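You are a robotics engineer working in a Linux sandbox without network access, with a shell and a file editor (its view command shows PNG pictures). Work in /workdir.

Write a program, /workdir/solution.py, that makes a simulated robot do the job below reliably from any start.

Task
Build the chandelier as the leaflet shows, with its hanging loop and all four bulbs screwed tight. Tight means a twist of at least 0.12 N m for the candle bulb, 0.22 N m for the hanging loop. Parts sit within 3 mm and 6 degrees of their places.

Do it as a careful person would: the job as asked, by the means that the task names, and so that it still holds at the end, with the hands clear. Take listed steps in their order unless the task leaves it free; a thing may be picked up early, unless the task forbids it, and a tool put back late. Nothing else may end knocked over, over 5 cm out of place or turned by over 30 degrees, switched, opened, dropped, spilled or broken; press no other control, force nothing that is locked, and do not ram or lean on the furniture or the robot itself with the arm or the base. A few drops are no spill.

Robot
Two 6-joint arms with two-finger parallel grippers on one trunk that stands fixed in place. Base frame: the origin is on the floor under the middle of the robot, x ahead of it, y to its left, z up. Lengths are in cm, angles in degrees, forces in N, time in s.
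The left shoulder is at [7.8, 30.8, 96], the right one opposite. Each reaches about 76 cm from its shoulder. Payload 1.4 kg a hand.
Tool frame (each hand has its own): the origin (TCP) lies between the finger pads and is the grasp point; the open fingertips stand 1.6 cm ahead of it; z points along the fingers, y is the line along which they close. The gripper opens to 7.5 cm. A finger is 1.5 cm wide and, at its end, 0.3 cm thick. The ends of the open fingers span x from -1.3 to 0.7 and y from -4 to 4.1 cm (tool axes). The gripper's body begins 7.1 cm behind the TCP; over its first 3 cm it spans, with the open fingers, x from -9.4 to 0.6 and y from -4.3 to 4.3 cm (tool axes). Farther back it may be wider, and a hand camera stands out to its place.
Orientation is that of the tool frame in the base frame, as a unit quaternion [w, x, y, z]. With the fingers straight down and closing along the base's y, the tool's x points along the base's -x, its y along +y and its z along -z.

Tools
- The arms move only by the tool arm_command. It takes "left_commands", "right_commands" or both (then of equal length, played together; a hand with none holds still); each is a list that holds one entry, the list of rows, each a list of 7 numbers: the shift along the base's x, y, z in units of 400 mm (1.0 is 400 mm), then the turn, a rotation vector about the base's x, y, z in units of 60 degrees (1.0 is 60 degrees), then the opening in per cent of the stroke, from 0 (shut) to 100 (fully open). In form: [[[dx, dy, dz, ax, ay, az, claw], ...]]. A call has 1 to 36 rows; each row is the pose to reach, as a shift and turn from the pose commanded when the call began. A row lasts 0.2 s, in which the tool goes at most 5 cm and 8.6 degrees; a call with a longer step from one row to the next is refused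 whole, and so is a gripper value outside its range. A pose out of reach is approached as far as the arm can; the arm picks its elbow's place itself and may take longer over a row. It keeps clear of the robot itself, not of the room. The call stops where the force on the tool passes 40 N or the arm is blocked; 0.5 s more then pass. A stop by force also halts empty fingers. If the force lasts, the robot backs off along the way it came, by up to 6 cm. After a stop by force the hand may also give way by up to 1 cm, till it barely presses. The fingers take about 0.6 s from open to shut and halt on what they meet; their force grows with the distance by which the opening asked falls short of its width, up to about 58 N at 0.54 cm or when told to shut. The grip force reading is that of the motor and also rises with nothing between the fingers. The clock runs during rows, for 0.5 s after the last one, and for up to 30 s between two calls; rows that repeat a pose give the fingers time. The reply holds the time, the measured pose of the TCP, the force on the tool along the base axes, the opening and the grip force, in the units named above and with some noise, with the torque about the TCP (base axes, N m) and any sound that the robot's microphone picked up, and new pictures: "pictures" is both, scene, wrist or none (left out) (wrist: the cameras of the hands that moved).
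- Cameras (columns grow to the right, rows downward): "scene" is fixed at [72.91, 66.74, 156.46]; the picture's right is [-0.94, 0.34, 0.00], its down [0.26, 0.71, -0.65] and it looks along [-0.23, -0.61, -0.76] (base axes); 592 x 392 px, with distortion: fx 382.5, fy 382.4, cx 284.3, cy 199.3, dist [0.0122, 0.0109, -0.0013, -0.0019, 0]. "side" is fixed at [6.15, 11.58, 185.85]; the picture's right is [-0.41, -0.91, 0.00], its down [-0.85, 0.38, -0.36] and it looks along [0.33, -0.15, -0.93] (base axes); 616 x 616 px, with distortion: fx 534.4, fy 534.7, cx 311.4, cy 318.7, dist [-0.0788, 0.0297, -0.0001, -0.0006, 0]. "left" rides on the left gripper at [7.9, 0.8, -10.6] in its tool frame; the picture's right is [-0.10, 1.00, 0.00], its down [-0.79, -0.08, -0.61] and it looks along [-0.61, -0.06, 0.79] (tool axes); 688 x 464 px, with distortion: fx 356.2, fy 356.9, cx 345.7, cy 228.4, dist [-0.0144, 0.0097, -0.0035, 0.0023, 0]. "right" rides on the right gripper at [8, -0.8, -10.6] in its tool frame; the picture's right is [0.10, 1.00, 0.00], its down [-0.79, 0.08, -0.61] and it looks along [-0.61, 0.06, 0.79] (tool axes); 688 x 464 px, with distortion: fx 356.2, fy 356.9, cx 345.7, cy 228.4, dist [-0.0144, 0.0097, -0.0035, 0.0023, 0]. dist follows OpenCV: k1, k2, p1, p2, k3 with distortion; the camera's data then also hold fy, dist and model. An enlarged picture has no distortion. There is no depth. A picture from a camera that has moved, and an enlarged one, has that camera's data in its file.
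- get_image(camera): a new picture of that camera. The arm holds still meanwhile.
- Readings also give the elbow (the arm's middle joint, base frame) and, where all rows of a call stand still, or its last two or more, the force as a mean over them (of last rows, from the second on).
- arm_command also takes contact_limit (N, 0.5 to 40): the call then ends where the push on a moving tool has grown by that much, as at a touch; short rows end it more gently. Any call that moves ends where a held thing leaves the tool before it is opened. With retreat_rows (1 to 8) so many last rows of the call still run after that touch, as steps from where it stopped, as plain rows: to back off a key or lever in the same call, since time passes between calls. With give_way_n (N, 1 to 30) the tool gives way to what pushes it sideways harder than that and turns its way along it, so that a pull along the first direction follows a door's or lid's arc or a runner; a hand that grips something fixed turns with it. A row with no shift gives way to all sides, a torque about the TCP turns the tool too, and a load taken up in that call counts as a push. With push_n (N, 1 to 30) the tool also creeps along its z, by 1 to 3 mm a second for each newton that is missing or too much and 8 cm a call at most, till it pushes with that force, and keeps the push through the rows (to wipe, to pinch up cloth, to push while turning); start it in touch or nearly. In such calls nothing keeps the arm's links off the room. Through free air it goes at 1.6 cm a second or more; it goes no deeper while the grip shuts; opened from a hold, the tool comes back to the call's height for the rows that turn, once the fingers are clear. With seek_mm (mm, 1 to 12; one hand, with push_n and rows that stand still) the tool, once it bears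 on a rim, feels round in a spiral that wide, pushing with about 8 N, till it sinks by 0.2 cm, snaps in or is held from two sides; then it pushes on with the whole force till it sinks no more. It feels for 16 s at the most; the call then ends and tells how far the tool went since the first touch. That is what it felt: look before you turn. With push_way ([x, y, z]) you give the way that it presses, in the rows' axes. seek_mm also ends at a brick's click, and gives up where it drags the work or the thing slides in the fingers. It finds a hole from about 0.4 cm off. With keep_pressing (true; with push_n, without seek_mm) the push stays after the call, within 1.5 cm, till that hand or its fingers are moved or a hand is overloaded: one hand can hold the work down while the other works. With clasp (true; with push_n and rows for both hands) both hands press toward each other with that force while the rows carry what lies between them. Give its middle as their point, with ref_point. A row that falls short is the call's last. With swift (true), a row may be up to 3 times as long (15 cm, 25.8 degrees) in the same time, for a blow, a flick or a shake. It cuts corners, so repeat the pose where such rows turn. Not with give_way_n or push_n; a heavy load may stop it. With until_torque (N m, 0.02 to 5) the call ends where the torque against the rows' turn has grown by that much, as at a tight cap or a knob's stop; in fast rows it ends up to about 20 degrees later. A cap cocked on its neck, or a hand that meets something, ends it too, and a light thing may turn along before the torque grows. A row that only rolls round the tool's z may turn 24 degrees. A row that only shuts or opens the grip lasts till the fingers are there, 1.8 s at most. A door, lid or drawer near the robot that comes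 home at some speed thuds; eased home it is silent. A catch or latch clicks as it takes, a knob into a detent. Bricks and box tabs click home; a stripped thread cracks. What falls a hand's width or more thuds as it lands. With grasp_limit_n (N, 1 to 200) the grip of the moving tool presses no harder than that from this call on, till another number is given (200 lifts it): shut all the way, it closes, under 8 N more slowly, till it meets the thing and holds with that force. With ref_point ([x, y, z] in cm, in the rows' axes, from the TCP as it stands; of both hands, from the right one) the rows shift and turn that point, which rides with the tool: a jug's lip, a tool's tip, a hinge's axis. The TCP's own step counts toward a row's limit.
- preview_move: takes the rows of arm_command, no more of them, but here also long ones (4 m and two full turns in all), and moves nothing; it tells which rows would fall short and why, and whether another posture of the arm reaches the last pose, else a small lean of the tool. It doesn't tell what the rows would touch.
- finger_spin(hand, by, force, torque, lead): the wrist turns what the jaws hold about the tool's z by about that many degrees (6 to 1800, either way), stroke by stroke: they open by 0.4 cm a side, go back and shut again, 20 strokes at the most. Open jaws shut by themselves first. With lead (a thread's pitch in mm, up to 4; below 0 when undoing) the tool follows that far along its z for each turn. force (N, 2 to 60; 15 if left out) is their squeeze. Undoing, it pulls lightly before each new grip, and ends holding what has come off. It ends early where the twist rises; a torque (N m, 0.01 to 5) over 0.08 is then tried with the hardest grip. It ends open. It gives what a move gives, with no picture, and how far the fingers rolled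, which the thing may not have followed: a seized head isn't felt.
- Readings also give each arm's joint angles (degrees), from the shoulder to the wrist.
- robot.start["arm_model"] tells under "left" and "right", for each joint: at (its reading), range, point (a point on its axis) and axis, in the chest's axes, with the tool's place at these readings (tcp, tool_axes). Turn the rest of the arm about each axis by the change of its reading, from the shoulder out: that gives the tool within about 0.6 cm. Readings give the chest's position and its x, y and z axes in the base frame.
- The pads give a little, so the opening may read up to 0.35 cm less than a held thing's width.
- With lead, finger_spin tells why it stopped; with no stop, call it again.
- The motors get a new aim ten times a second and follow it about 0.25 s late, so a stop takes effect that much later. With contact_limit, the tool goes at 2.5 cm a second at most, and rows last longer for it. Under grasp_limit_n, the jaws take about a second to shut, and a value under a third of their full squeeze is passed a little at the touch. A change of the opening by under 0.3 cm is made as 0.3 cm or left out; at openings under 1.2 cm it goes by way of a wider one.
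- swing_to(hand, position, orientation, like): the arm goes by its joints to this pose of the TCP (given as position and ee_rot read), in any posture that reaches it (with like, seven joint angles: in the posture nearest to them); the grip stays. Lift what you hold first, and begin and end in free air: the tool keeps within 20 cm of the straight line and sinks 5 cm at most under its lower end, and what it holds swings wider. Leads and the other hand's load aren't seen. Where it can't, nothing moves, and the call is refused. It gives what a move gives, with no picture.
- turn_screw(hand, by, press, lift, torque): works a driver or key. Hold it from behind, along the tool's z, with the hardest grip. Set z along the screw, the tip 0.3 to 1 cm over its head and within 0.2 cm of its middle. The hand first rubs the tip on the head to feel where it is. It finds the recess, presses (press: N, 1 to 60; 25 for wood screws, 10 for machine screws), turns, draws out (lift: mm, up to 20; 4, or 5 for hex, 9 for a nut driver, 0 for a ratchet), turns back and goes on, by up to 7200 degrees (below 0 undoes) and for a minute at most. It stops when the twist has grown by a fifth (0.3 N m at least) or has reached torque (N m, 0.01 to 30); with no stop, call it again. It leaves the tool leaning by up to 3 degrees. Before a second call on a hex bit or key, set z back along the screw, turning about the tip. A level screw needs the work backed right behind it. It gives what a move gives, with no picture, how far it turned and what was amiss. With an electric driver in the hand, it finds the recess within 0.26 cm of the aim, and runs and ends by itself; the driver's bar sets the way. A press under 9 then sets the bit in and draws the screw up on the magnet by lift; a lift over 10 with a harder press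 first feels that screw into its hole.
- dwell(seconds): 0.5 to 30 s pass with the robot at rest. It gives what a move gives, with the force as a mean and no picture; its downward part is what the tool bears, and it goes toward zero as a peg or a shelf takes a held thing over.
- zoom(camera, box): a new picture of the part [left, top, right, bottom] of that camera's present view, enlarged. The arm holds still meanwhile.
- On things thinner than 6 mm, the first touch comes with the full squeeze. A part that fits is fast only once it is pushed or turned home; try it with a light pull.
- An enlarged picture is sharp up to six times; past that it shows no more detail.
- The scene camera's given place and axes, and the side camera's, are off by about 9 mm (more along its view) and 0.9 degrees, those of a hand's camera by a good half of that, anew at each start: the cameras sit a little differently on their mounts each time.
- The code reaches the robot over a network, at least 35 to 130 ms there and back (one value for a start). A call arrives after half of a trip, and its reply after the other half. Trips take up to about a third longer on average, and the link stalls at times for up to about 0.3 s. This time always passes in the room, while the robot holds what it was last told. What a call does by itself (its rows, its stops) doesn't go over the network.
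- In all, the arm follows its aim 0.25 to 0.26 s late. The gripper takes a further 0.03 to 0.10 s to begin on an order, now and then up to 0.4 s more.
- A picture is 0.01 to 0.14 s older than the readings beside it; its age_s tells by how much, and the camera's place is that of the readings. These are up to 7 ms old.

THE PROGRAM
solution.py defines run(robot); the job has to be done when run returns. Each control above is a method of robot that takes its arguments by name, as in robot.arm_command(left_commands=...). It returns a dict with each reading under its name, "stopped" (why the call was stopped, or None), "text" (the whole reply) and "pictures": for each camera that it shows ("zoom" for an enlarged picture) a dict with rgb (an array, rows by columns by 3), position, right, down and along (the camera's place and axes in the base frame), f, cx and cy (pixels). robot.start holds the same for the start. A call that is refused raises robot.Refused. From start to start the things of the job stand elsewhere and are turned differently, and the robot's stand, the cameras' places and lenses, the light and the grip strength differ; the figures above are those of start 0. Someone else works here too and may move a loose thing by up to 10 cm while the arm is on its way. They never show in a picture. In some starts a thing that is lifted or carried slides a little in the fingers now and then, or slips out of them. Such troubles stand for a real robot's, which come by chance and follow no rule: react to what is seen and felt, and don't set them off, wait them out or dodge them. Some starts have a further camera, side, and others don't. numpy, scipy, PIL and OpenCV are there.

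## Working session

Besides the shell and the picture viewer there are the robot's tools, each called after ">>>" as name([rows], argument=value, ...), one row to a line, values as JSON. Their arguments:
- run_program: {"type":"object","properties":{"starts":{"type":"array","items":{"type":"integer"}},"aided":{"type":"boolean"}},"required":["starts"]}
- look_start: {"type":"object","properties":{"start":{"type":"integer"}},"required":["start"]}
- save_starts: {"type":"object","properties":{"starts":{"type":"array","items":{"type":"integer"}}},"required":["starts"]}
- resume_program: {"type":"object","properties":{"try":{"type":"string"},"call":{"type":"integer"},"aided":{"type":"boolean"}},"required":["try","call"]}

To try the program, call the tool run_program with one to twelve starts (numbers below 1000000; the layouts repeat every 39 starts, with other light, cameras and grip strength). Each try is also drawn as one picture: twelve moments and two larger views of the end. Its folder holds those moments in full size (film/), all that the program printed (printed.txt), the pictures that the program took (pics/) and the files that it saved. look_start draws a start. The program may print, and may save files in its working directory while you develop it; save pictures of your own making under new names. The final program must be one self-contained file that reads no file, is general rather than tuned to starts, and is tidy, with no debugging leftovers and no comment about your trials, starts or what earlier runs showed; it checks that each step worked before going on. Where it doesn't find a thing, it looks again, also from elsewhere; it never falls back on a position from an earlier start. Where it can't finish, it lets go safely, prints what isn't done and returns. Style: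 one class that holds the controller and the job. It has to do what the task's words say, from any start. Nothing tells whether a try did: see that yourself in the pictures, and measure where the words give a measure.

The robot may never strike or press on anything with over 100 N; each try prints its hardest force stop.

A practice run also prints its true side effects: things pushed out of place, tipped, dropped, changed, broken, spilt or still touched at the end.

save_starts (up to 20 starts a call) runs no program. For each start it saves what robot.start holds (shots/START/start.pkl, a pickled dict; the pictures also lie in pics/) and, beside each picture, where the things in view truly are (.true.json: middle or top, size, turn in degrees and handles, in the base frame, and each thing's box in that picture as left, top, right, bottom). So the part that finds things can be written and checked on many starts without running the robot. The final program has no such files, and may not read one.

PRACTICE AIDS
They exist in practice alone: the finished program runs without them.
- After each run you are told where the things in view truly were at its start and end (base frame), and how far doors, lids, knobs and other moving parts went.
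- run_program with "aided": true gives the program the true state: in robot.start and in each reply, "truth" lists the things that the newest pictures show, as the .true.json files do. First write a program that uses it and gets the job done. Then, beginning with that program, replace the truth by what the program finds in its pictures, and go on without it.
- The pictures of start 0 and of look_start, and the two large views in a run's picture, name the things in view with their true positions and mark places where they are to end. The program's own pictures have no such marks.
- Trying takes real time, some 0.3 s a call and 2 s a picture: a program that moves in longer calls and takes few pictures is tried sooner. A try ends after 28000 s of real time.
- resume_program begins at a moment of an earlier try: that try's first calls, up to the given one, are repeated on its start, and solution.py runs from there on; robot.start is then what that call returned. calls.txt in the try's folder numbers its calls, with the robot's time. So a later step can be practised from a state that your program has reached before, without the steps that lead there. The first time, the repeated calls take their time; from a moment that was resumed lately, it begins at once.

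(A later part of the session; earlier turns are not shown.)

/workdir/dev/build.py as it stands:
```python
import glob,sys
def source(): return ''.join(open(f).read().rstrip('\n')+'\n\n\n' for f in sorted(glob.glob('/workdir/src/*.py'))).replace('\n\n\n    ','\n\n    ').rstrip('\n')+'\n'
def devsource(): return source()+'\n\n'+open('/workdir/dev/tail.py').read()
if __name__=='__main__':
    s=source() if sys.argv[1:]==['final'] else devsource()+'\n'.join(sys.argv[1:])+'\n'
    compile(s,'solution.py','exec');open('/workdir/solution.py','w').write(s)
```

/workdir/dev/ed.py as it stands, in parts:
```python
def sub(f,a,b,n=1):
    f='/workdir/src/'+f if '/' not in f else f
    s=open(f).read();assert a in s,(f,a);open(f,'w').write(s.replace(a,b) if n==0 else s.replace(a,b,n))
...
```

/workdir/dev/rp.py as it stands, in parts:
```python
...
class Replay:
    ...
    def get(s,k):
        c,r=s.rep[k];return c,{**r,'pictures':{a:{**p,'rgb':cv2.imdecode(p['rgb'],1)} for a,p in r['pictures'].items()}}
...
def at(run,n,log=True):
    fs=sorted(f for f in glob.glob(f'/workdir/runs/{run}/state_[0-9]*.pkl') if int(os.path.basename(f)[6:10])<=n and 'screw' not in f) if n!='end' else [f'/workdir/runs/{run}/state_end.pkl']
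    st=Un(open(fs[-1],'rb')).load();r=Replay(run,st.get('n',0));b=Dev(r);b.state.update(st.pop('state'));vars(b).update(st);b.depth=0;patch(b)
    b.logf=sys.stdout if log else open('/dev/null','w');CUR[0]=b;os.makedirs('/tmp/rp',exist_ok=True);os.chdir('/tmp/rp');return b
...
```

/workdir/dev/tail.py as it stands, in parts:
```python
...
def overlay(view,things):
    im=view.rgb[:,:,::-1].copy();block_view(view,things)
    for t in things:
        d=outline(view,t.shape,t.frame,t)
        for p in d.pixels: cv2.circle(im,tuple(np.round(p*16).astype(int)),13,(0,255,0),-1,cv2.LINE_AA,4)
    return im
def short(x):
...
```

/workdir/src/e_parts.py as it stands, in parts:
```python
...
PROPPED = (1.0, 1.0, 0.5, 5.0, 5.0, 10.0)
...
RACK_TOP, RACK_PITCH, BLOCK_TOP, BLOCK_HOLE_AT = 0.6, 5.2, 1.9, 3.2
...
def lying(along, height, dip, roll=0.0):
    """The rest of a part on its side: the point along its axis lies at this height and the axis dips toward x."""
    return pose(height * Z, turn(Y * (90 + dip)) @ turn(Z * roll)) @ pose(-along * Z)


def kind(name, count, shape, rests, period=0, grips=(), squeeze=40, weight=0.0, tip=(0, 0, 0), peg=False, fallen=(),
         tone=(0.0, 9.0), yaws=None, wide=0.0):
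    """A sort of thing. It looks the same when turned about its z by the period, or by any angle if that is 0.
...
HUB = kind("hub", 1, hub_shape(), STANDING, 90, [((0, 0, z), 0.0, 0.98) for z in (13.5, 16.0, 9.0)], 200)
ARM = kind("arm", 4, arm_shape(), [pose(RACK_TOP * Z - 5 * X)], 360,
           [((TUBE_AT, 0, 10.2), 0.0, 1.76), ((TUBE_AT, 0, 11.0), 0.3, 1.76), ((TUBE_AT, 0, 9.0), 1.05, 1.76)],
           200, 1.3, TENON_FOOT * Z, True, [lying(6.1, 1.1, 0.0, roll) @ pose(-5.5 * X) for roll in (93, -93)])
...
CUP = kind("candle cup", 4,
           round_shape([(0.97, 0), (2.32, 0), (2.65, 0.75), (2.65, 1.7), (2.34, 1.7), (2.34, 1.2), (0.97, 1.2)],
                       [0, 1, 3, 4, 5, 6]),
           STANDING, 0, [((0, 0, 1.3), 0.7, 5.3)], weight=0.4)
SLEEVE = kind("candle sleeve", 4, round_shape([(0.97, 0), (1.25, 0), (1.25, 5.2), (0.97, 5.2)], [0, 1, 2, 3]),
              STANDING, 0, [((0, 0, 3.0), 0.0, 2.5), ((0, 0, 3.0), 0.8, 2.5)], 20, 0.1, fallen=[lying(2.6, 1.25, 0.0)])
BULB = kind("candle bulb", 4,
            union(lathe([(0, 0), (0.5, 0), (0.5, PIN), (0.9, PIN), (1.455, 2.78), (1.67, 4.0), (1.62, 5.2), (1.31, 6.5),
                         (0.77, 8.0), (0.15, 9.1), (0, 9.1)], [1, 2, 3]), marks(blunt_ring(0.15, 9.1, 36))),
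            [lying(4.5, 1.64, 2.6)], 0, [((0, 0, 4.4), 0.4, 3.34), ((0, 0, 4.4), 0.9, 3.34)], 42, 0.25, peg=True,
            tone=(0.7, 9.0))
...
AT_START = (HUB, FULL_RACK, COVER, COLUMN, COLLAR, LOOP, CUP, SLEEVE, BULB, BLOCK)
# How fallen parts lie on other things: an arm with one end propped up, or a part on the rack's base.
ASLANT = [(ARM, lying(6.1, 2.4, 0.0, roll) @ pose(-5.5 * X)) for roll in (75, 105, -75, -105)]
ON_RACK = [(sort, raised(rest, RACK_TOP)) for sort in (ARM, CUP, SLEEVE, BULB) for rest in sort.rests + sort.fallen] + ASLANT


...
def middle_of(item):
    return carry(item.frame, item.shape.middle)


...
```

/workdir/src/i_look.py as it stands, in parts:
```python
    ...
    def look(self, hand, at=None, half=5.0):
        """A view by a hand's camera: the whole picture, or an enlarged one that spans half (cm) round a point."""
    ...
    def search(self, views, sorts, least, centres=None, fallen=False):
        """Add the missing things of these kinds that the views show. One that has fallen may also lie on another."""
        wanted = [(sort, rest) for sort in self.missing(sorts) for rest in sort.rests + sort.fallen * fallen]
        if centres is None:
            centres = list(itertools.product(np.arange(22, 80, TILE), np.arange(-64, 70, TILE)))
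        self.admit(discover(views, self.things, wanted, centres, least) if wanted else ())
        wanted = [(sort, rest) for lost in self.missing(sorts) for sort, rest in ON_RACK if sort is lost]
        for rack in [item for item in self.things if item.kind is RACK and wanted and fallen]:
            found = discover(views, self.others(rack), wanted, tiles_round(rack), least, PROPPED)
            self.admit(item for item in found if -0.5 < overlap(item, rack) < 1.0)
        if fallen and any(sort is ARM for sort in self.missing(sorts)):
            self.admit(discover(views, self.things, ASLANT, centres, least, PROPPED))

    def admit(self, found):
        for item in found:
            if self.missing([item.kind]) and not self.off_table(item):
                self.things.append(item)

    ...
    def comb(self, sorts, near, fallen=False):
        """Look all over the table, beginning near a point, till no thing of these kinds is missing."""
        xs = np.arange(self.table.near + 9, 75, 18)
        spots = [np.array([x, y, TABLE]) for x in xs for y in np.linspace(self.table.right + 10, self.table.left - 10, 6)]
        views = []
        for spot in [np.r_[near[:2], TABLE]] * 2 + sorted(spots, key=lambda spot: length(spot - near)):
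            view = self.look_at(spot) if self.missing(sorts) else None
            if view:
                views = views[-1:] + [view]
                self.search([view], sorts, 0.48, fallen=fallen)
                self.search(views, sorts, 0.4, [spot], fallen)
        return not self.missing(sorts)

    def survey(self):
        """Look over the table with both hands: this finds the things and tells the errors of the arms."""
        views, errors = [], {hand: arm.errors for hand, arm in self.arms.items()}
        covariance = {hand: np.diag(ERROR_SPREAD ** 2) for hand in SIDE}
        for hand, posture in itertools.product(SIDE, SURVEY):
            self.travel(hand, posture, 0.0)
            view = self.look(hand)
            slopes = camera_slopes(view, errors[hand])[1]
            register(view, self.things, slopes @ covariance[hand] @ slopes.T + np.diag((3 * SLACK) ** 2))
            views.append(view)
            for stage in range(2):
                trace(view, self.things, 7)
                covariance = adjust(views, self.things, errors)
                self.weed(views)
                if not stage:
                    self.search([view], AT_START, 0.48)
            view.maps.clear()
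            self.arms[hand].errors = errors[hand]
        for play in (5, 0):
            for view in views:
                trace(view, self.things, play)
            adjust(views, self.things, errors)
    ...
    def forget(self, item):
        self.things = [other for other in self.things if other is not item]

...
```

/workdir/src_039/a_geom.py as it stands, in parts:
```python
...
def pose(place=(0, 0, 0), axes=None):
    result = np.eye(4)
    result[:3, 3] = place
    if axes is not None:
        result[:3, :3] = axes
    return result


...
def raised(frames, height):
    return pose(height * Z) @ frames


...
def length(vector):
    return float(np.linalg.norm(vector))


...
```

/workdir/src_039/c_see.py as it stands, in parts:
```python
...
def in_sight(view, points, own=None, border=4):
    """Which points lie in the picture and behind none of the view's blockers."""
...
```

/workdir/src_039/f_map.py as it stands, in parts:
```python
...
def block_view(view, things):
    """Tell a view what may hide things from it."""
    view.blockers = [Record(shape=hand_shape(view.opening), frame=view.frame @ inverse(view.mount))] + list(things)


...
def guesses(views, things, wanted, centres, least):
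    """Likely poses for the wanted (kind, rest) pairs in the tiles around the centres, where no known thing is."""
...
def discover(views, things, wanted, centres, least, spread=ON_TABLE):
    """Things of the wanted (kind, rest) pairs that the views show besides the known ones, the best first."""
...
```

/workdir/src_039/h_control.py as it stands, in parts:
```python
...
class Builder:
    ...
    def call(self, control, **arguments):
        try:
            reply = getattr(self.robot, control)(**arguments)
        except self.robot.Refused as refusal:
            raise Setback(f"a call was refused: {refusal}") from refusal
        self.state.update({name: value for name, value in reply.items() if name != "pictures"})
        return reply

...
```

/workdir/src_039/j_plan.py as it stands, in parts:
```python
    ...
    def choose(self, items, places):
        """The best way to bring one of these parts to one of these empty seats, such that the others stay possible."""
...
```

View /tmp/m.png

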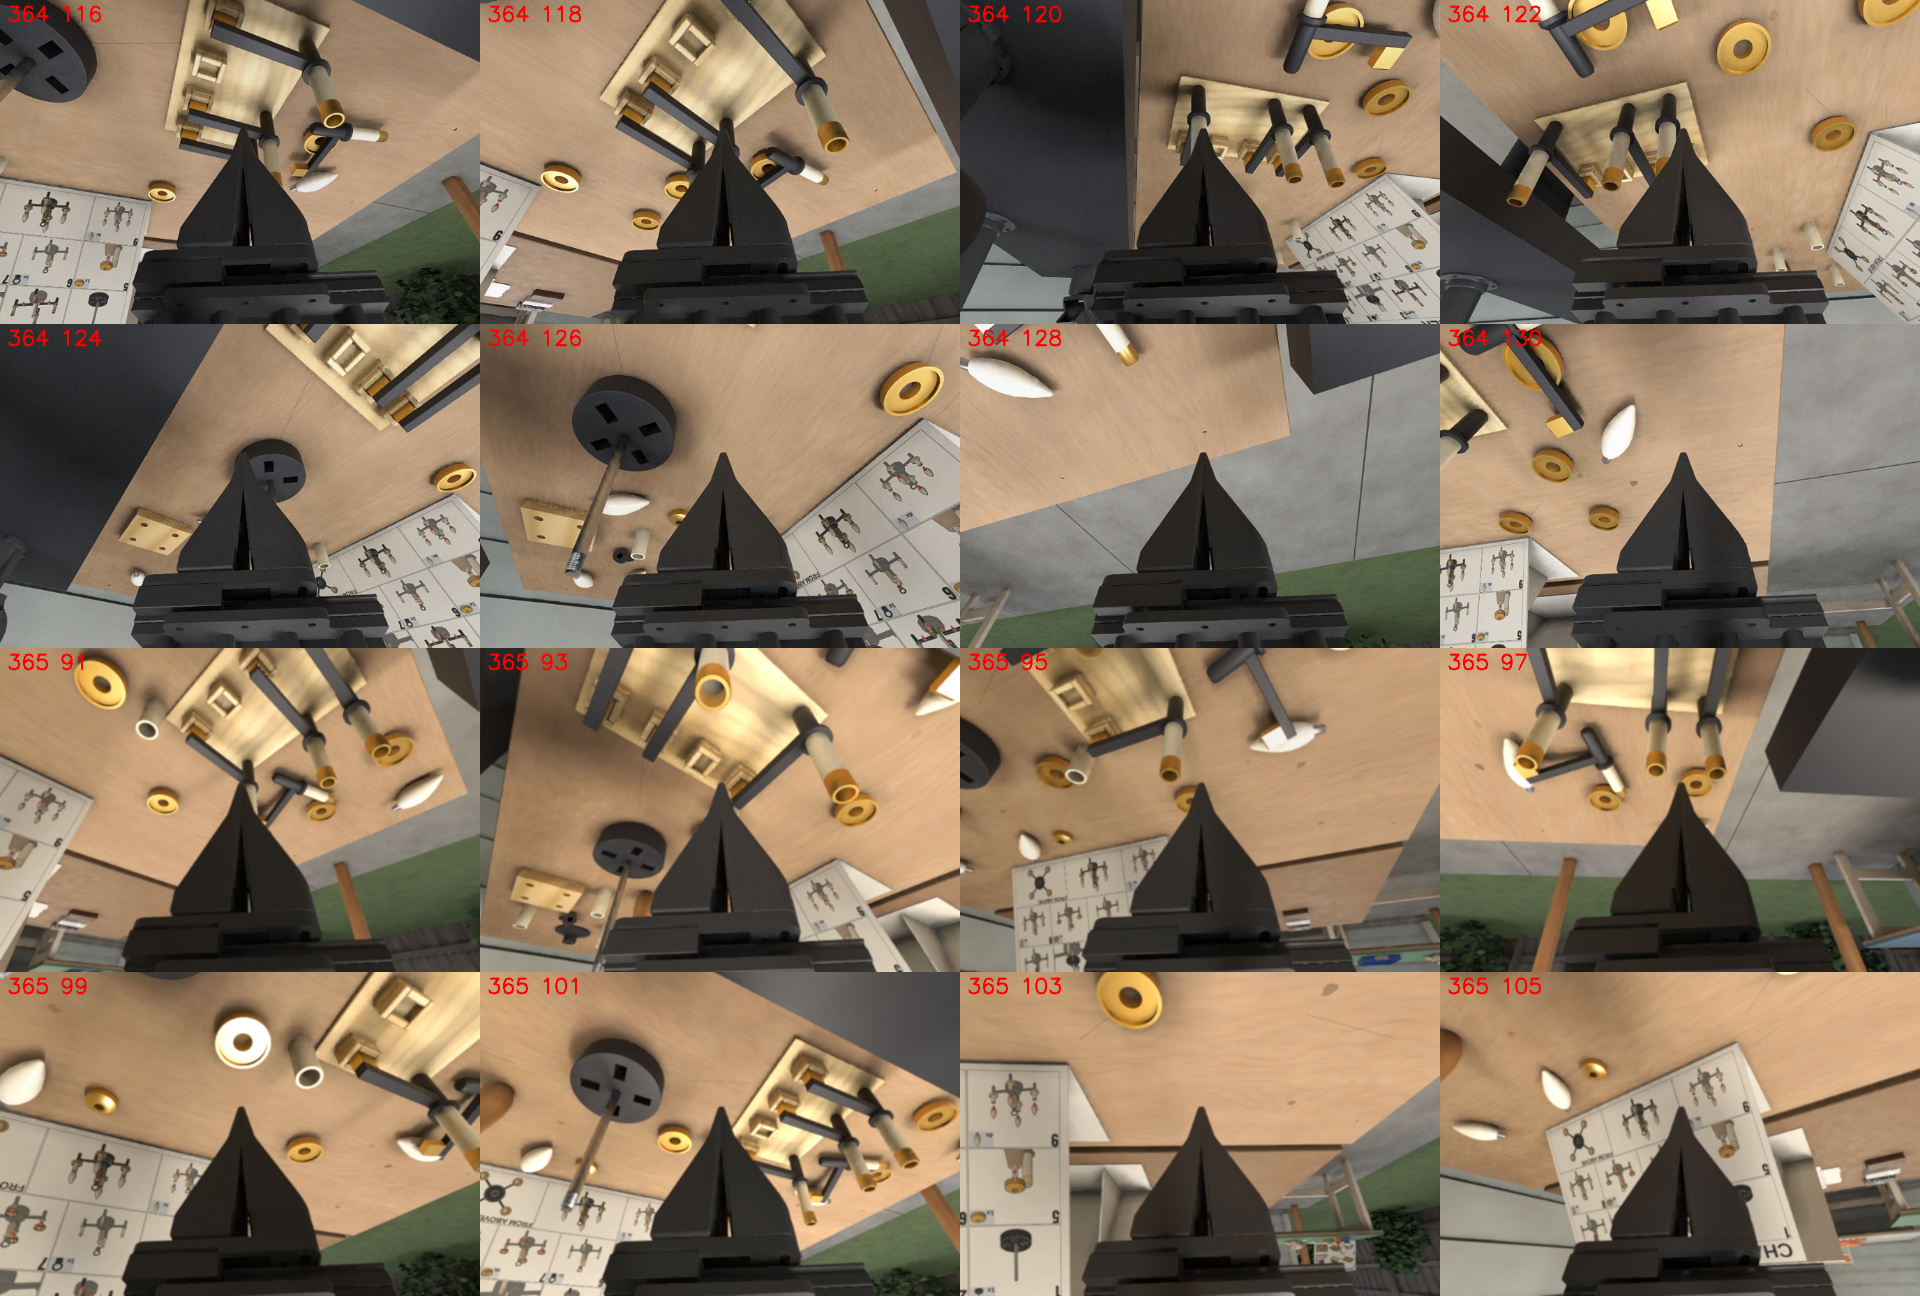

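```bash
cd /workdir/dev; cat > /tmp/t2.py <<'E'
import sys
from rp import *
run,n=sys.argv[1],int(sys.argv[2]);true=np.array(eval(sys.argv[4]))
b=at(run,n,False)
b.robot.n=n
b.state.update({k:v for k,v in b.robot.get(n)[1].items() if k!='pictures'})
arms=[t for t in b.things if t.kind is ARM]
b.forget(min(arms,key=lambda t:length(middle_of(t)[:2]-np.array(eval(sys.argv[3])))))
views=[];ims=[]
for k in list(range(n+1,n+24))+list(range(int(sys.argv[5]),430)):
    c,rep=b.robot.get(k)
    if c!='get_image': continue
    hand=list(rep['pictures'])[0]
    b.robot.n=k-2
    try: b.call('arm_command');v=b.look(hand)
    except EOFError: continue
    if not in_sight(v,true[None]+[[0,0,4]])[0]: continue
    t0=time.process_time()
    tall=[t for t in b.things if t.kind is ARM or not t.kind.grips or t.kind is HUB]
    out=[]
    for things in (b.things,tall):
        block_view(v,things)
        rough=sorted(guesses([v],things,ASLANT,[true[:2]],0.1),key=lambda t:-t.rating)[:1]
        new=discover([v],things,ASLANT,[true[:2]],0.3,PROPPED)
        out+=[[round(t.rating,2) for t in rough],[(short(t),round(t.rating,2),round(t.sightings,2)) for t in new]]
    print(k,hand,*out,round(time.process_time()-t0,1),flush=True)
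    if new: ims.append(cv2.resize(overlay(v,new),(600,405)))
if ims: cv2.imwrite(f'/tmp/o{run[-3:]}.png',np.hstack((ims*3)[:3]))
E
(PYTHONPATH=$PYTHONPATH:. python /tmp/t2.py 040_start364 114 "(28.7,16.1)" "(36.2,33.2,76.1)" 227 > /tmp/a.txt 2>&1 &  PYTHONPATH=$PYTHONPATH:. python /tmp/t2.py 040_start365 89 "(33.7,35.7)" "(40.1,52.1,76.2)" 196 > /tmp/b.txt 2>&1; wait); cat /tmp/a.txt /tmp/b.txt; python -c "
import cv2,numpy as np
cv2.imwrite('/tmp/m.png',np.vstack([cv2.imread('/tmp/o364.png'),cv2.imread('/tmp/o365.png')]))"
```

```text
116 left [np.float32(0.25)] [] [np.float32(0.28)] [('arm@[36.5  33.73 76.6 ]', np.float64(0.3), np.float64(0.92))] 4.5
120 left [np.float32(0.24)] [] [np.float32(0.25)] [('arm@[38.18 33.69 76.31]', np.float64(0.34), np.float64(0.72))] 4.0
122 left [np.float32(0.13)] [] [np.float32(0.2)] [] 1.4
128 left [np.float32(0.13)] [] [np.float32(0.19)] [] 0.8
130 left [np.float32(0.23)] [] [np.float32(0.3)] [('arm@[35.61 33.32 76.31]', np.float64(0.55), np.float64(0.53))] 2.0
246 left [np.float32(0.27)] [('arm@[36.77 33.86 76.18]', np.float64(0.34), np.float64(0.89))] [np.float32(0.27)] [('arm@[36.07 34.2  76.6 ]', np.float64(0.39), np.float64(0.86)), ('arm@[36.48 31.27 76.09]', np.float64(0.34), np.float64(0.83))] 3.2
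248 left [] [] [np.float32(0.22)] [] 0.8
264 left [np.float32(0.27)] [] [np.float32(0.27)] [('arm@[36.32 33.9  76.35]', np.float64(0.57), np.float64(0.47))] 1.5
275 right [np.float32(0.16)] [] [np.float32(0.26)] [('arm@[36.28 35.36 76.44]', np.float64(0.45), np.float64(0.72)), ('arm@[35.32 32.47 76.07]', np.float64(0.37), np.float64(0.75))] 1.7
354 left [np.float32(0.21)] [] [np.float32(0.21)] [] 1.2
356 left [np.float32(0.25)] [('arm@[37.28 33.94 76.26]', np.float64(0.37), np.float64(0.76))] [np.float32(0.24)] [('arm@[35.62 33.79 76.  ]', np.float64(0.51), np.float64(0.6)), ('arm@[38.25 34.12 76.23]', np.float64(0.32), np.float64(0.79))] 2.4
384 left [np.float32(0.29)] [('arm@[36.69 33.76 76.24]', np.float64(0.35), np.float64(0.81))] [np.float32(0.3)] [('arm@[36.1  34.31 76.46]', np.float64(0.35), np.float64(0.89))] 3.5
413 right [] [] [] [] 0.1
419 right [np.float32(0.17)] [] [np.float32(0.22)] [('arm@[36.25 35.41 76.6 ]', np.float64(0.36), np.float64(0.73)), ('arm@[35.29 32.7  76.09]', np.float64(0.35), np.float64(0.73))] 1.6
91 left [np.float32(0.24)] [] [np.float32(0.29)] [('arm@[40.   52.11 76.3 ]', np.float64(0.59), np.float64(0.74))] 2.6
95 left [np.float32(0.31)] [] [np.float32(0.34)] [('arm@[39.64 52.24 76.64]', np.float64(0.55), np.float64(0.58))] 3.2
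97 left [np.float32(0.34)] [] [np.float32(0.35)] [('arm@[39.97 52.35 76.17]', np.float64(0.65), np.float64(0.92))] 2.8
101 left [np.float32(0.27)] [] [np.float32(0.31)] [('arm@[39.73 51.79 76.42]', np.float64(0.47), np.float64(0.77))] 2.9
107 left [np.float32(0.23)] [] [np.float32(0.27)] [] 2.2
109 left [np.float32(0.29)] [] [np.float32(0.25)] [('arm@[38.6  52.17 76.67]', np.float64(0.41), np.float64(1.0))] 3.3
201 left [np.float32(0.26)] [] [np.float32(0.33)] [('arm@[39.77 52.43 76.15]', np.float64(0.66), np.float64(0.64))] 3.0
215 left [np.float32(0.29)] [('arm@[39.65 48.3  76.04]', np.float64(0.42), np.float64(0.78))] [np.float32(0.32)] [('arm@[38.32 51.85 76.12]', np.float64(0.46), np.float64(0.94))] 2.9
231 left [np.float32(0.33)] [('arm@[38.3  51.79 76.31]', np.float64(0.46), np.float64(0.8))] [np.float32(0.3)] [('arm@[39.72 52.23 76.66]', np.float64(0.52), np.float64(0.84)), ('arm@[39.5  48.16 76.06]', np.float64(0.45), np.float64(0.6))] 4.9
246 right [] [] [] [] 0.2
251 left [] [] [] [] 0.2
261 left [np.float32(0.37)] [] [np.float32(0.41)] [('arm@[39.8  52.29 76.11]', np.float64(0.66), np.float64(0.97)), ('arm@[41.04 48.64 76.24]', np.float64(0.33), np.float64(0.84))] 5.6
263 left [np.float32(0.32)] [] [np.float32(0.37)] [('arm@[39.91 52.47 76.09]', np.float64(0.66), np.float64(0.98))] 3.7
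277 left [np.float32(0.25)] [] [np.float32(0.25)] [] 1.7
309 left [np.float32(0.22)] [] [np.float32(0.31)] [('arm@[39.83 52.34 76.51]', np.float64(0.62), np.float64(0.45))] 2.4
311 left [np.float32(0.33)] [('arm@[41.27 48.83 76.28]', np.float64(0.32), np.float64(0.82))] [np.float32(0.38)] [('arm@[39.93 52.57 76.  ]', np.float64(0.68), np.float64(0.92)), ('arm@[38.33 50.85 76.1 ]', np.float64(0.37), np.float64(0.85))] 3.0
327 left [np.float32(0.11)] [] [np.float32(0.16)] [] 0.7
340 right [] [] [] [] 0.1
357 left [np.float32(0.36)] [] [np.float32(0.42)] [('arm@[39.79 52.31 76.19]', np.float64(0.63), np.float64(1.0))] 3.3
359 left [np.float32(0.16)] [] [np.float32(0.25)] [('arm@[39.93 52.3  76.42]', np.float64(0.47), np.float64(0.59))] 1.3
390 right [] [] [] [] 0.1
421 left [np.float32(0.14)] [] [np.float32(0.19)] [] 0.7
```

```bash
cd /workdir/dev; cat > /tmp/t3.py <<'E'
import sys
from rp import *
run,n='040_start364',114;true=np.array((36.2,33.2,76.1))
b=at(run,n,False)
b.robot.n=n
b.state.update({k:v for k,v in b.robot.get(n)[1].items() if k!='pictures'})
arms=[t for t in b.things if t.kind is ARM]
b.forget(min(arms,key=lambda t:length(middle_of(t)[:2]-np.array((28.7,16.1)))))
views=[]
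for k in (116,120,130,246,264,275,356,384,419):
    c,rep=b.robot.get(k);hand=list(rep['pictures'])[0]
    b.robot.n=k-2;b.call('arm_command');views.append(b.look(hand))
tall=[t for t in b.things if t.shape.radius>6];print([t.kind.name for t in tall])
R=[(ARM, lying(6.1, 2.2, dip, roll) @ pose(-5.5 * X)) for roll in (75,90, 105, -75,-90, -105) for dip in (-15,0,15)]
new=discover(views,tall,R,[true[:2]],0.3,PROPPED)
for t in new: print(short(t),t.rating,t.sightings,t.frame)
for name,RR in (('aslant',ASLANT),('dips',[(ARM, lying(6.1, 2.2, dip, roll) @ pose(-5.5 * X)) for roll in (75, 105, -75, -105) for dip in (-12,12)])):
  for v in views:
    print(name,v.n,[(short(t),round(t.rating,2),round(t.sightings,2)) for t in discover([v],tall,RR,[true[:2]],0.3,PROPPED)])
cv2.imwrite('/tmp/m.png',np.vstack([np.hstack([overlay(v,new[:1]) for v in views[3*j:3*j+3]]) for j in range(3)]))
E
PYTHONPATH=$PYTHONPATH:. python /tmp/t3.py
```

```text
['bulb block', 'hub', 'leaflet', 'rack', 'arm', 'arm', 'arm']
arm@[36.26 33.39 76.21] 0.6249335162121605 2.5741352325044646 [[-0.99 -0.01 -0.1  41.82]
 [-0.1   0.13  0.99 27.87]
 [ 0.01  0.99 -0.13 76.97]
 [ 0.    0.    0.    1.  ]]
aslant 109 [('arm@[36.5  33.73 76.6 ]', np.float64(0.3), np.float64(0.92))]
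aslant 111 [('arm@[38.13 33.69 76.34]', np.float64(0.33), np.float64(0.72))]
aslant 113 [('arm@[35.61 33.33 76.31]', np.float64(0.55), np.float64(0.53))]
aslant 115 [('arm@[36.06 34.2  76.58]', np.float64(0.39), np.float64(0.86)), ('arm@[36.47 31.26 76.09]', np.float64(0.34), np.float64(0.84))]
aslant 117 [('arm@[36.3  33.89 76.34]', np.float64(0.56), np.float64(0.48))]
aslant 119 [('arm@[36.29 35.36 76.46]', np.float64(0.44), np.float64(0.72)), ('arm@[35.33 32.49 76.08]', np.float64(0.38), np.float64(0.75))]
aslant 121 [('arm@[35.65 33.79 75.9 ]', np.float64(0.5), np.float64(0.61)), ('arm@[38.23 34.12 76.22]', np.float64(0.32), np.float64(0.79))]
aslant 123 [('arm@[36.1  34.3  76.48]', np.float64(0.35), np.float64(0.89))]
aslant 125 [('arm@[35.31 32.89 75.99]', np.float64(0.35), np.float64(0.73))]
dips 109 [('arm@[36.74 33.11 76.33]', np.float64(0.4), np.float64(0.89))]
dips 111 [('arm@[36.01 33.06 75.49]', np.float64(0.47), np.float64(0.77)), ('arm@[38.17 33.58 76.09]', np.float64(0.32), np.float64(0.81))]
dips 113 [('arm@[36.41 33.24 75.98]', np.float64(0.41), np.float64(0.59))]
dips 115 [('arm@[36.28 32.85 75.84]', np.float64(0.52), np.float64(0.86))]
dips 117 [('arm@[36.37 33.92 75.99]', np.float64(0.58), np.float64(0.46))]
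dips 119 [('arm@[36.3  34.78 76.54]', np.float64(0.52), np.float64(0.71))]
dips 121 [('arm@[35.36 33.87 76.06]', np.float64(0.48), np.float64(0.61))]
dips 123 [('arm@[36.3  32.57 75.87]', np.float64(0.45), np.float64(0.86))]
dips 125 [('arm@[36.28 35.4  76.46]', np.float64(0.45), np.float64(0.72))]
```

View /tmp/m.png

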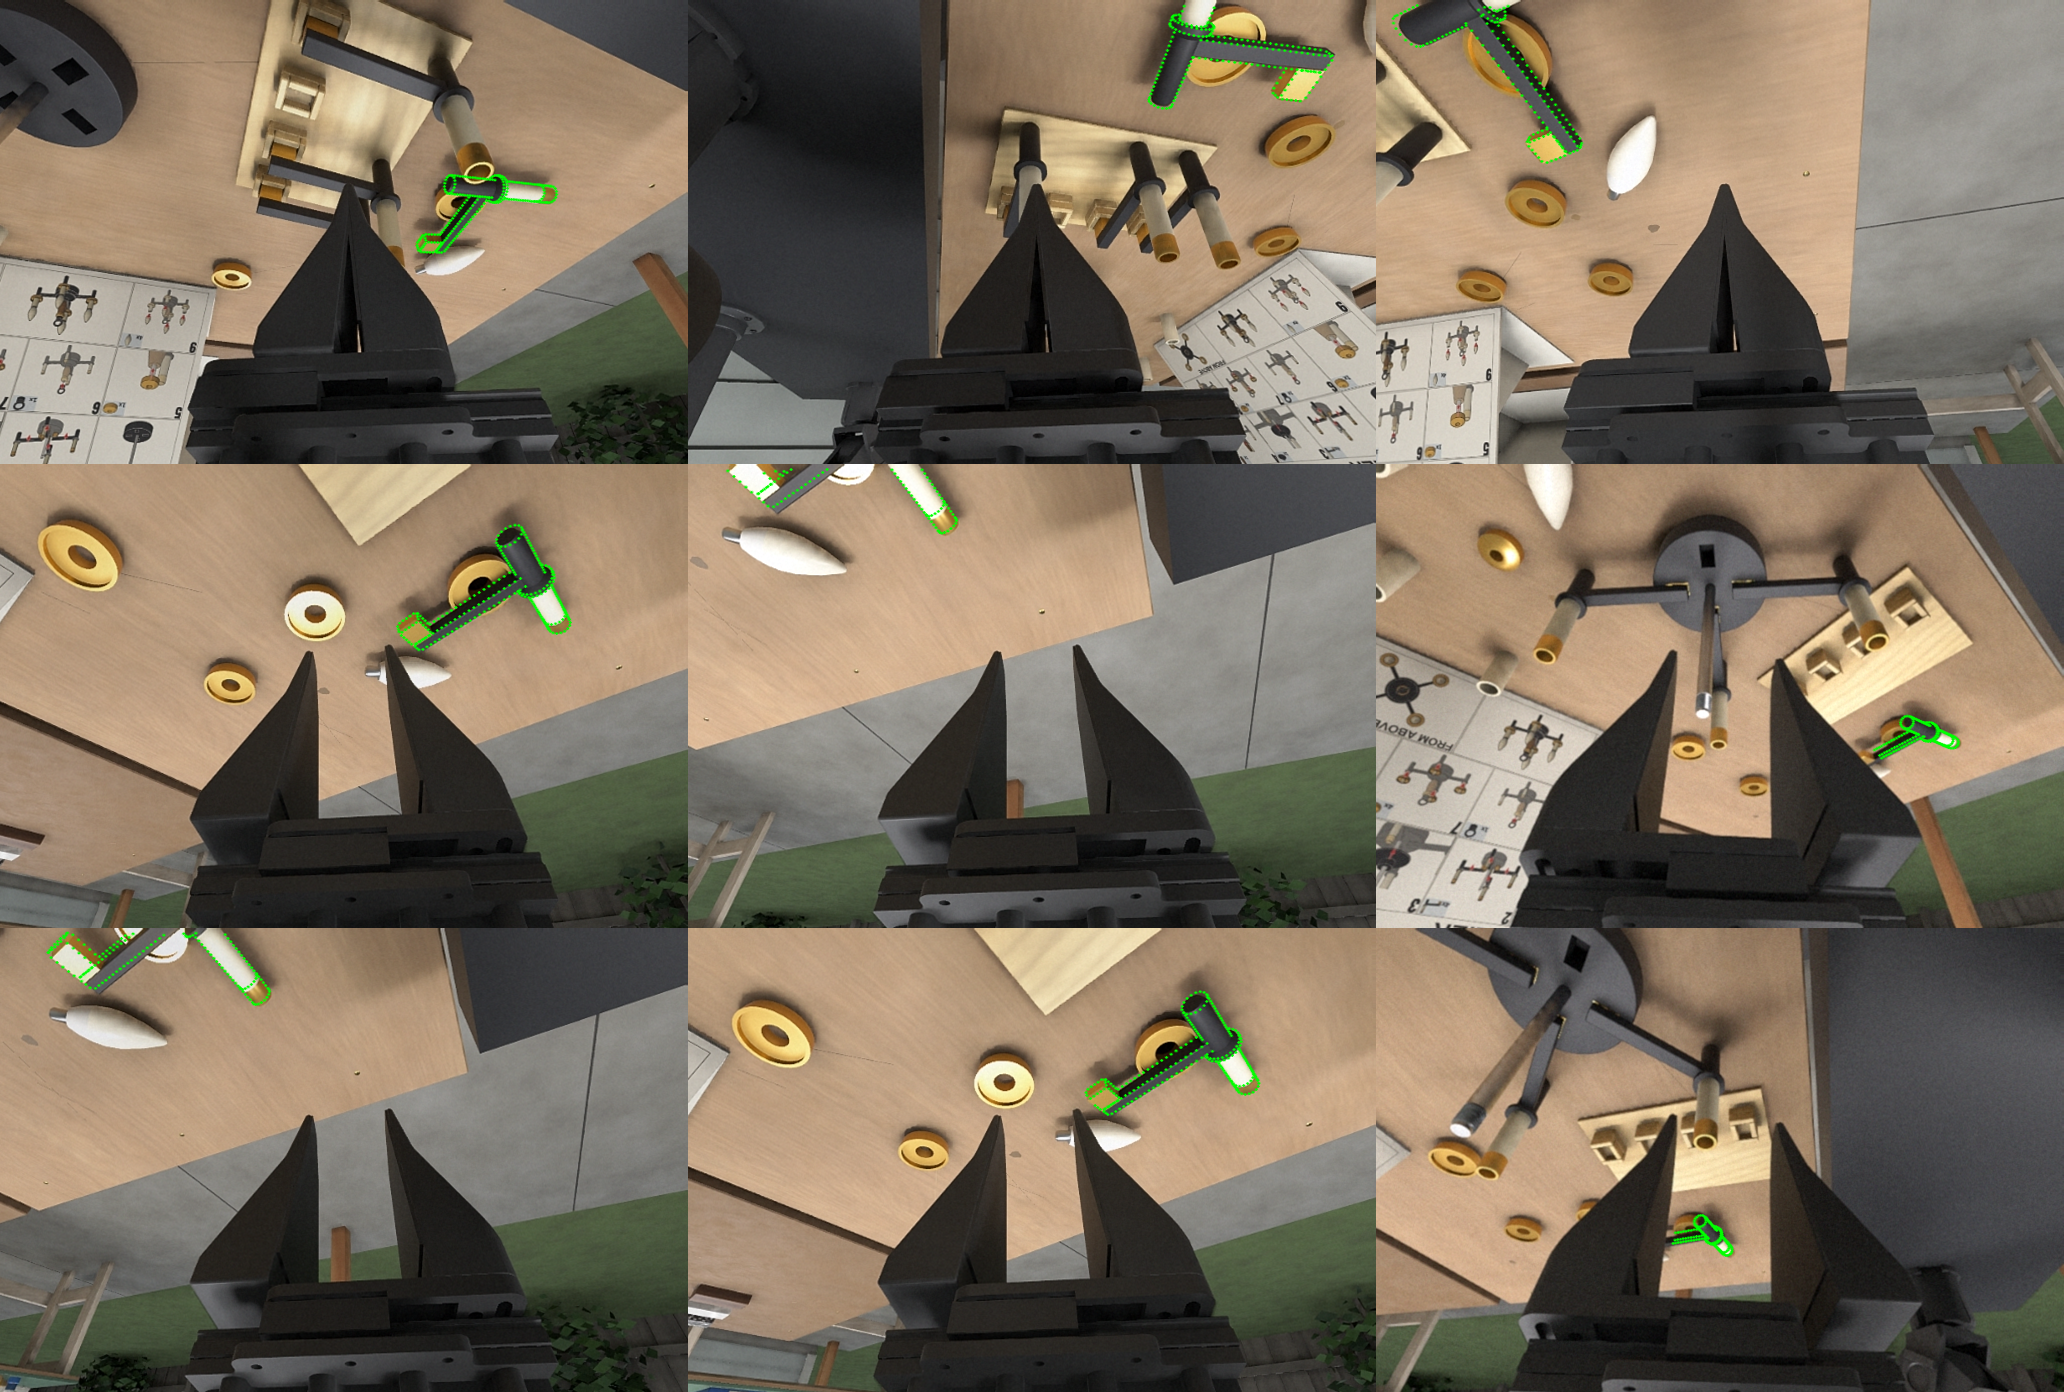

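```bash
cd /workdir/dev; PYTHONPATH=/workdir/dev:$PYTHONPATH python - <<'E'
from ed import *
sub('e_parts.py','''# How fallen parts lie on other things: an arm with one end propped up, or a part on the rack's base.
ASLANT = [(ARM, lying(6.1, 2.4, 0.0, roll) @ pose(-5.5 * X)) for roll in (75, 105, -75, -105)]
ON_RACK = [(sort, raised(rest, RACK_TOP)) for sort in (ARM, CUP, SLEEVE, BULB) for rest in sort.rests + sort.fallen] + ASLANT
''','''# How fallen parts lie on other things: an arm with one end propped up, or a part on the rack.
ASLANT = [(ARM, lying(6.1, 2.4, dip, side * roll) @ pose(-5.5 * X))
          for side in (1, -1) for dip, roll in ((0, 75), (0, 105), (-9, 90), (9, 90))]
ON_RACK = [(sort, raised(rest, RACK_TOP)) for sort in (ARM, CUP, SLEEVE, BULB) for rest in sort.rests + sort.fallen]
ON_RACK += ASLANT
''')
sub('i_look.py','''            self.admit(discover(views, self.things, ASLANT, centres, least, PROPPED))
''','''            large = [item for item in self.things if item.shape.radius > 6]
            self.admit(discover(views, large, ASLANT, centres, max(least, 0.47), PROPPED))
''')
sub('i_look.py','''                views = views[-1:] + [view]
                self.search([view], sorts, 0.48, fallen=fallen)
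                self.search(views, sorts, 0.4, [spot], fallen)
''','''                views.append(view)
                self.search([view], sorts, 0.48, fallen=fallen)
                self.search(views[-2:], sorts, 0.4, [spot], fallen)
        self.search(views, sorts, 0.42, fallen=fallen)
''')
E
cat > /tmp/t4.py <<'E'
import sys
from rp import *
run,n=sys.argv[1],int(sys.argv[2])
for first in eval(sys.argv[4]):
  b=at(run,n,False)
  b.robot.n=n
  b.state.update({k:v for k,v in b.robot.get(n)[1].items() if k!='pictures'})
  arms=[t for t in b.things if t.kind is ARM]
  lost=min(arms,key=lambda t:length(middle_of(t)[:2]-np.array(eval(sys.argv[3]))));b.forget(lost)
  ks=iter([k for k in range(first+1,first+48) if b.robot.rep[k][0]=='get_image']);cnt=[0]
  def look_at(*a,**k):
    k=next(ks,None)
    if k is None: return None
    hand=list(b.robot.rep[k][1]['pictures'])[0];b.robot.n=k-2;b.call('arm_command');cnt[0]+=1;return b.look(hand)
  b.look_at=look_at;keep=list(b.things);t0=time.process_time()
  r=b.comb([ARM],middle_of(lost),True)
  new=[t for t in b.things if not any(t is o for o in keep)]
  print(first,r,cnt,[(short(t),round(t.rating,2),round(t.sightings,2),t.frame[2,:3].round(2)) for t in new],round(time.process_time()-t0),__import__('resource').getrusage(0).ru_maxrss//1024,flush=True)
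  if new:
    p=b.choose(new,[p for p in b.steps[0] if not p.part]);print('   plan',p.cost,flush=True)
E
(PYTHONPATH=$PYTHONPATH:. python /tmp/t4.py 040_start364 114 "(28.7,16.1)" "(114,)" > /tmp/a.txt 2>&1 &  (PYTHONPATH=$PYTHONPATH:. python /tmp/t4.py 040_start365 89 "(33.7,35.7)" "(89,)" ; PYTHONPATH=$PYTHONPATH:. python /tmp/t4.py 040_start367 170 "(33.4,9.9)" "(170,)" )> /tmp/b.txt 2>&1; wait); cat /tmp/a.txt /tmp/b.txt
```

```text
114 True [1] [('arm@[36.41 33.41 76.2 ]', np.float64(0.64), np.float64(0.96), array([-0.  ,  0.99, -0.11]))] 9 235
   plan 10.391283099076105
89 True [1] [('arm@[40.04 52.2  76.22]', np.float64(0.6), np.float64(0.74), array([-0.22,  0.98,  0.02]))] 9 219
   plan inf
170 False [20] [] 246 426
```

```bash
cd /workdir; python dev/build.py final; awk 'length>120{print FILENAME": "FNR": "length}' src/*.py | wc -l; awk 'length>124{print FILENAME": "FNR": "length}' src/*.py; sed -n 140,263p src/j_plan.py
```

```text
48
src/e_parts.py: 137: 125
src/f_map.py: 219: 126
src/g_room.py: 5: 128
src/g_room.py: 27: 127
src/h_control.py: 3: 125
src/h_control.py: 146: 131
src/h_control.py: 160: 127
src/h_control.py: 171: 127
src/i_look.py: 14: 131
src/i_look.py: 228: 131
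src/j_plan.py: 55: 125
src/j_plan.py: 114: 129
src/j_plan.py: 123: 126
src/j_plan.py: 142: 127
src/j_plan.py: 182: 128
src/j_plan.py: 200: 132
src/j_plan.py: 236: 127
src/j_plan.py: 238: 130
src/j_plan.py: 239: 133
src/j_plan.py: 250: 170
src/k_skills.py: 176: 129
src/l_job.py: 26: 126
        others, mount = self.others(arm.item), nudge(MOUNT[hand], arm.errors[15:])
        steps = np.array([np.r_[side * aside - back * ahead + lift * Z, dip * aside]
                          for back, side, lift, dip in itertools.product((0, 2.5, 5, 7.5), (0, -3, 3), (0, 3, -2, -4), (0, 25))
                          if lift >= -0.6 * back * (back > 4)])
        costs = np.linalg.norm(steps * ([0.12] * 3 + [0.07] * 3), axis=1)
        halfway, tools = (np.array([nudge(over, step * share) for step in steps]) for share in (0.5, 1.0))
        costs[np.isinf(self.stand_costs(hand, halfway, [0], 3.4, others))] = np.inf
        costs = self.stand_costs(hand, tools, [0], 3.4, others, 0.5, costs)
        for k in np.flatnonzero(np.isfinite(costs)):
            view = Record(**{**vars(arm.lens), "frame": tools[k] @ mount, "mount": mount, "opening": 3.4})
            block_view(view, others + [thing(arm.item.kind, tools[k] @ arm.held)])
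            for part in self.group(self.base_of(place)):
                costs[k] -= (4 if part.kind is SLEEVE else 2) * outline(view, part.shape, part.frame, part).share
        return tools[costs.argmin()]

    def choose_strokes(self, sort, frame, obstacles):
        """The hand and tilt that turn a standing part about its axis best, and the yaws that the strokes may take."""
        yaws, opening = np.arange(0, 360, 5.0), 2 * np.abs(sort.shape.skin[:, :2]).max() + 1.6
        tilts = np.array([0.0, -8, 8, -16, 16, -25, 25, -35, 35])
        tools, best = turning_tools(sort, frame, yaws, tilts[:, None]), Record(cost=np.inf)
        for hand in SIDE:
            low = self.stand_costs(hand, tools, [0], opening, obstacles, 0.5)
            entries = self.stand_costs(hand, tools, [4.5], opening, obstacles, costs=low)
            for tilt, costs, entry in zip(tilts, low, entries):
                order = np.roll(np.arange(len(yaws)), -np.isinf(costs).argmax())
                for possible, run in itertools.groupby(order, lambda k: np.isfinite(costs[k])):
                    run = list(run)
                    cost = 100 / len(run) + abs(tilt) / 10 + 0.2 * entry[run].min() + 0.3 * self.arms[hand].parked
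                    cost += 3 * (5 * len(run) <= sort.period)
                    if possible and len(run) > 8 and cost < best.cost:
                        best = Record(cost=cost, hand=hand, tilt=tilt, opening=opening, low=yaws[run[0]],
                                      high=yaws[run[0]] + 5 * (len(run) - 1), entry=yaws[run[0]] + 5 * entry[run].argmin())
        return best

    def choose_slide(self, site):
        """The best way to slide the hub to a site, and the poses that it passes."""
        hub, best = self.hub, Record(cost=np.inf)
        fixed = [item for item in self.others(hub) if item.kind is ARM or not item.kind.grips]
        step = gap(site, hub.frame)
        for hand in SIDE:
            pick, openings = self.pick_costs(hand, hub, hub.frame, self.others(hub))
            for angle in wrap(step[5], 90) + np.array([-90, 0, 90]):
                frames = np.array([nudge(hub.frame, np.r_[step[:2], 0, 0, 0, angle] * share) for share in np.linspace(0, 1, 5)])
                total = pick + abs(angle) / 60
                for frame in frames[1:]:
                    total = self.stand_costs(hand, frame @ grasps_of(HUB).tools, (0, 3), 3.4, fixed, 1.0, total)
                index = np.unravel_index(total.argmin(), total.shape)
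                if total[index] < best.cost:
                    best = Record(cost=total[index], item=hub, hand=hand, grasp=grasps_of(HUB).tools[index],
                                  opening=openings[index], goal=frames[-1])
        return best

    def choose_rake(self, item):
        """The best way to press the fingertips on a part's top and draw it to where it is easier to take.

        A part that can roll is best drawn along its axis."""
        top, others = np.r_[middle_of(item)[:2], carry(item.frame, item.shape.skin)[:, 2].max()], self.others(item)
        tilts, leans = np.arange(-45, 46, 7.5)[:, None, None], np.arange(-60, 61, 7.5)[:, None]
        axes, best = aim(YAWS, tilts, leans).reshape(-1, 3, 3), Record(cost=np.inf)
        tools, rolls = poses(top - 1.6 * axes[..., 2], axes), not item.kind.period and not is_upright(item.frame)
        starts = {hand: self.stand_costs(hand, tools, (0, 3), 0.0, others, 1.0, 6 * (1 + axes[:, 2, 2]) + 2 * np.abs(axes[:, 2, 0]))
                  for hand in SIDE}
        for angle in YAWS:
            pull = turn(Z * (heading(item.frame[:3, 2]) + angle)) @ X * RAKE
            stops = [thing(item.kind, pose(share * pull) @ item.frame) for share in (0.3, 0.6, 1.0)]
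            blocked = any(overlap(stop, other) > (-0.2 if other.kind.grips else 0.8) for stop in stops for other in others)
            if blocked or self.off_table(stops[-1], 3.0):
                continue
            worth = min(self.ease(stops[-1], others), 16) / 2 + 3 * rolls * np.sin(np.radians(angle)) ** 2
            for hand in SIDE:
                costs = self.stand_costs(hand, pose(pull) @ tools, (0, 3), 0.0, others, costs=starts[hand])
                cost = costs.min() + worth + ((length((top + pull - foot(hand))[:2]) - 40) / 9) ** 2
                if cost < best.cost:
                    best = Record(cost=cost, hand=hand, tool=tools[costs.argmin()], pull=pull)
        return best

    def choose_site(self):
        """Where to build: clear of what is fixed, within easy reach, and with little to be moved for it."""
        hub, arms = self.hub, self.steps[0]
        x, y, yaw = np.mgrid[self.table.near + 9:52:1.5, -27:27.1:1.5, 0:90:15].reshape(3, -1)
        sites = np.vstack([hub.frame[None], poses(np.c_[x, y, np.full(len(x), TABLE)], about(2, yaw))])
        spokes = np.array([place.frame[:3, 0] for place in arms])
        balls = np.vstack([(0, 0, 2, 5.2), np.c_[8 * spokes + 4 * Z, [1.5] * 4], np.c_[12.6 * spokes + 3 * Z, [2.7] * 4]])
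        centres = balls[:, :3] @ sites[:, :3, :3].transpose(0, 2, 1) + sites[:, None, :3, 3]
        way = sites[:, :3, 3] - hub.frame[:3, 3]
        lane = hub.frame[:3, 3] + 2 * Z + way[:, None] * np.linspace(0.1, 1, 8)[:, None]
        around = self.others(hub)
        movable = np.array([bool(item.kind.grips) and item.kind is not ARM for item in around])
        room, lane_room = clearances(centres, balls[:, 3], around), clearances(lane, np.full(8, 5.2), around)
        lane_room[0] = FIELD_REACH
        tubes = centres[:, 5:, :2]
        reach = np.array([np.linalg.norm(tubes - foot(hand)[:2], axis=2) for hand in SIDE])
        rack = next(item for item in self.things if item.kind is ARM)
        rack_hand = int(rack.frame[1, 3] < 0)
        edge = tubes[..., 0].min(1) - self.table.near
        slack = np.r_[0.0, np.ones(len(x))]
        costs = ((np.maximum(reach.min(0) - 41, 0) / 4) ** 2).sum(1) + ((np.maximum(reach[rack_hand] - 48, 0) / 5) ** 2).sum(1)
        costs += (np.maximum(24 - tubes[..., 0], 0) ** 2).sum(1) / 12 + 3 * np.exp(-np.abs(room[:, ~movable].min(1)) / 1.5)
        costs += (np.minimum(room - 1.5, lane_room - 1.2)[:, movable] < 0).sum(1) + slack * (3 + np.linalg.norm(way, axis=1) / 20)
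        costs[(edge < 1.3 + 1.5 * slack) | (room[:, ~movable].min(1) < 0.5 + slack) | (lane_room[:, ~movable].min(1) < 0.3)] = np.inf
        fixed = [item for item, loose in zip(around, movable) if not loose]
        hand = list(SIDE)[rack_hand]
        picks = [self.pick_costs(hand, item, item.frame, [other for other in fixed if other is not item])[0]
                 for item in fixed if item.kind is ARM]
        best = Record(cost=np.inf, start=None)
        for _ in range(12):
            index = costs.argmin()
            if costs[index] >= best.cost:
                break
            site, cost = sites[index], costs[index]
            costs[(np.linalg.norm(way - way[index], axis=1) < 2.5) & (np.abs(wrap(np.r_[1e3, yaw] - np.r_[1e3, yaw][index], 90)) < 16) & (slack == slack[index])] = np.inf
            built = self.built(site)
            seats = [self.seat_costs(hand, place, self.seat_pose(place, site), fixed + built[:1])[0] for place in arms]
            ways = np.array([[min((pick + seat).min(), 14) for seat in seats] for pick in picks])
            cost += 0.4 * np.maximum(ways[linear_sum_assignment(ways)] - 4, 0).sum()
            for place in (place for step in self.steps for place in step if cost < best.cost):
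                frame = self.seat_pose(place, site)
                if place.thread:
                    standing = [item for item in built + fixed if length(item.frame[:3, 3] - frame[:3, 3]) > 0.1]
                    cost += 0.2 * self.choose_strokes(place.kind, frame, standing).cost
            slide = self.choose_slide(site) if index and cost < best.cost else None
            if cost < best.cost and (not slide or np.isfinite(slide.cost)):
                best = Record(cost=cost, frame=site, start=hub.frame, stays=not index)
        return best
```

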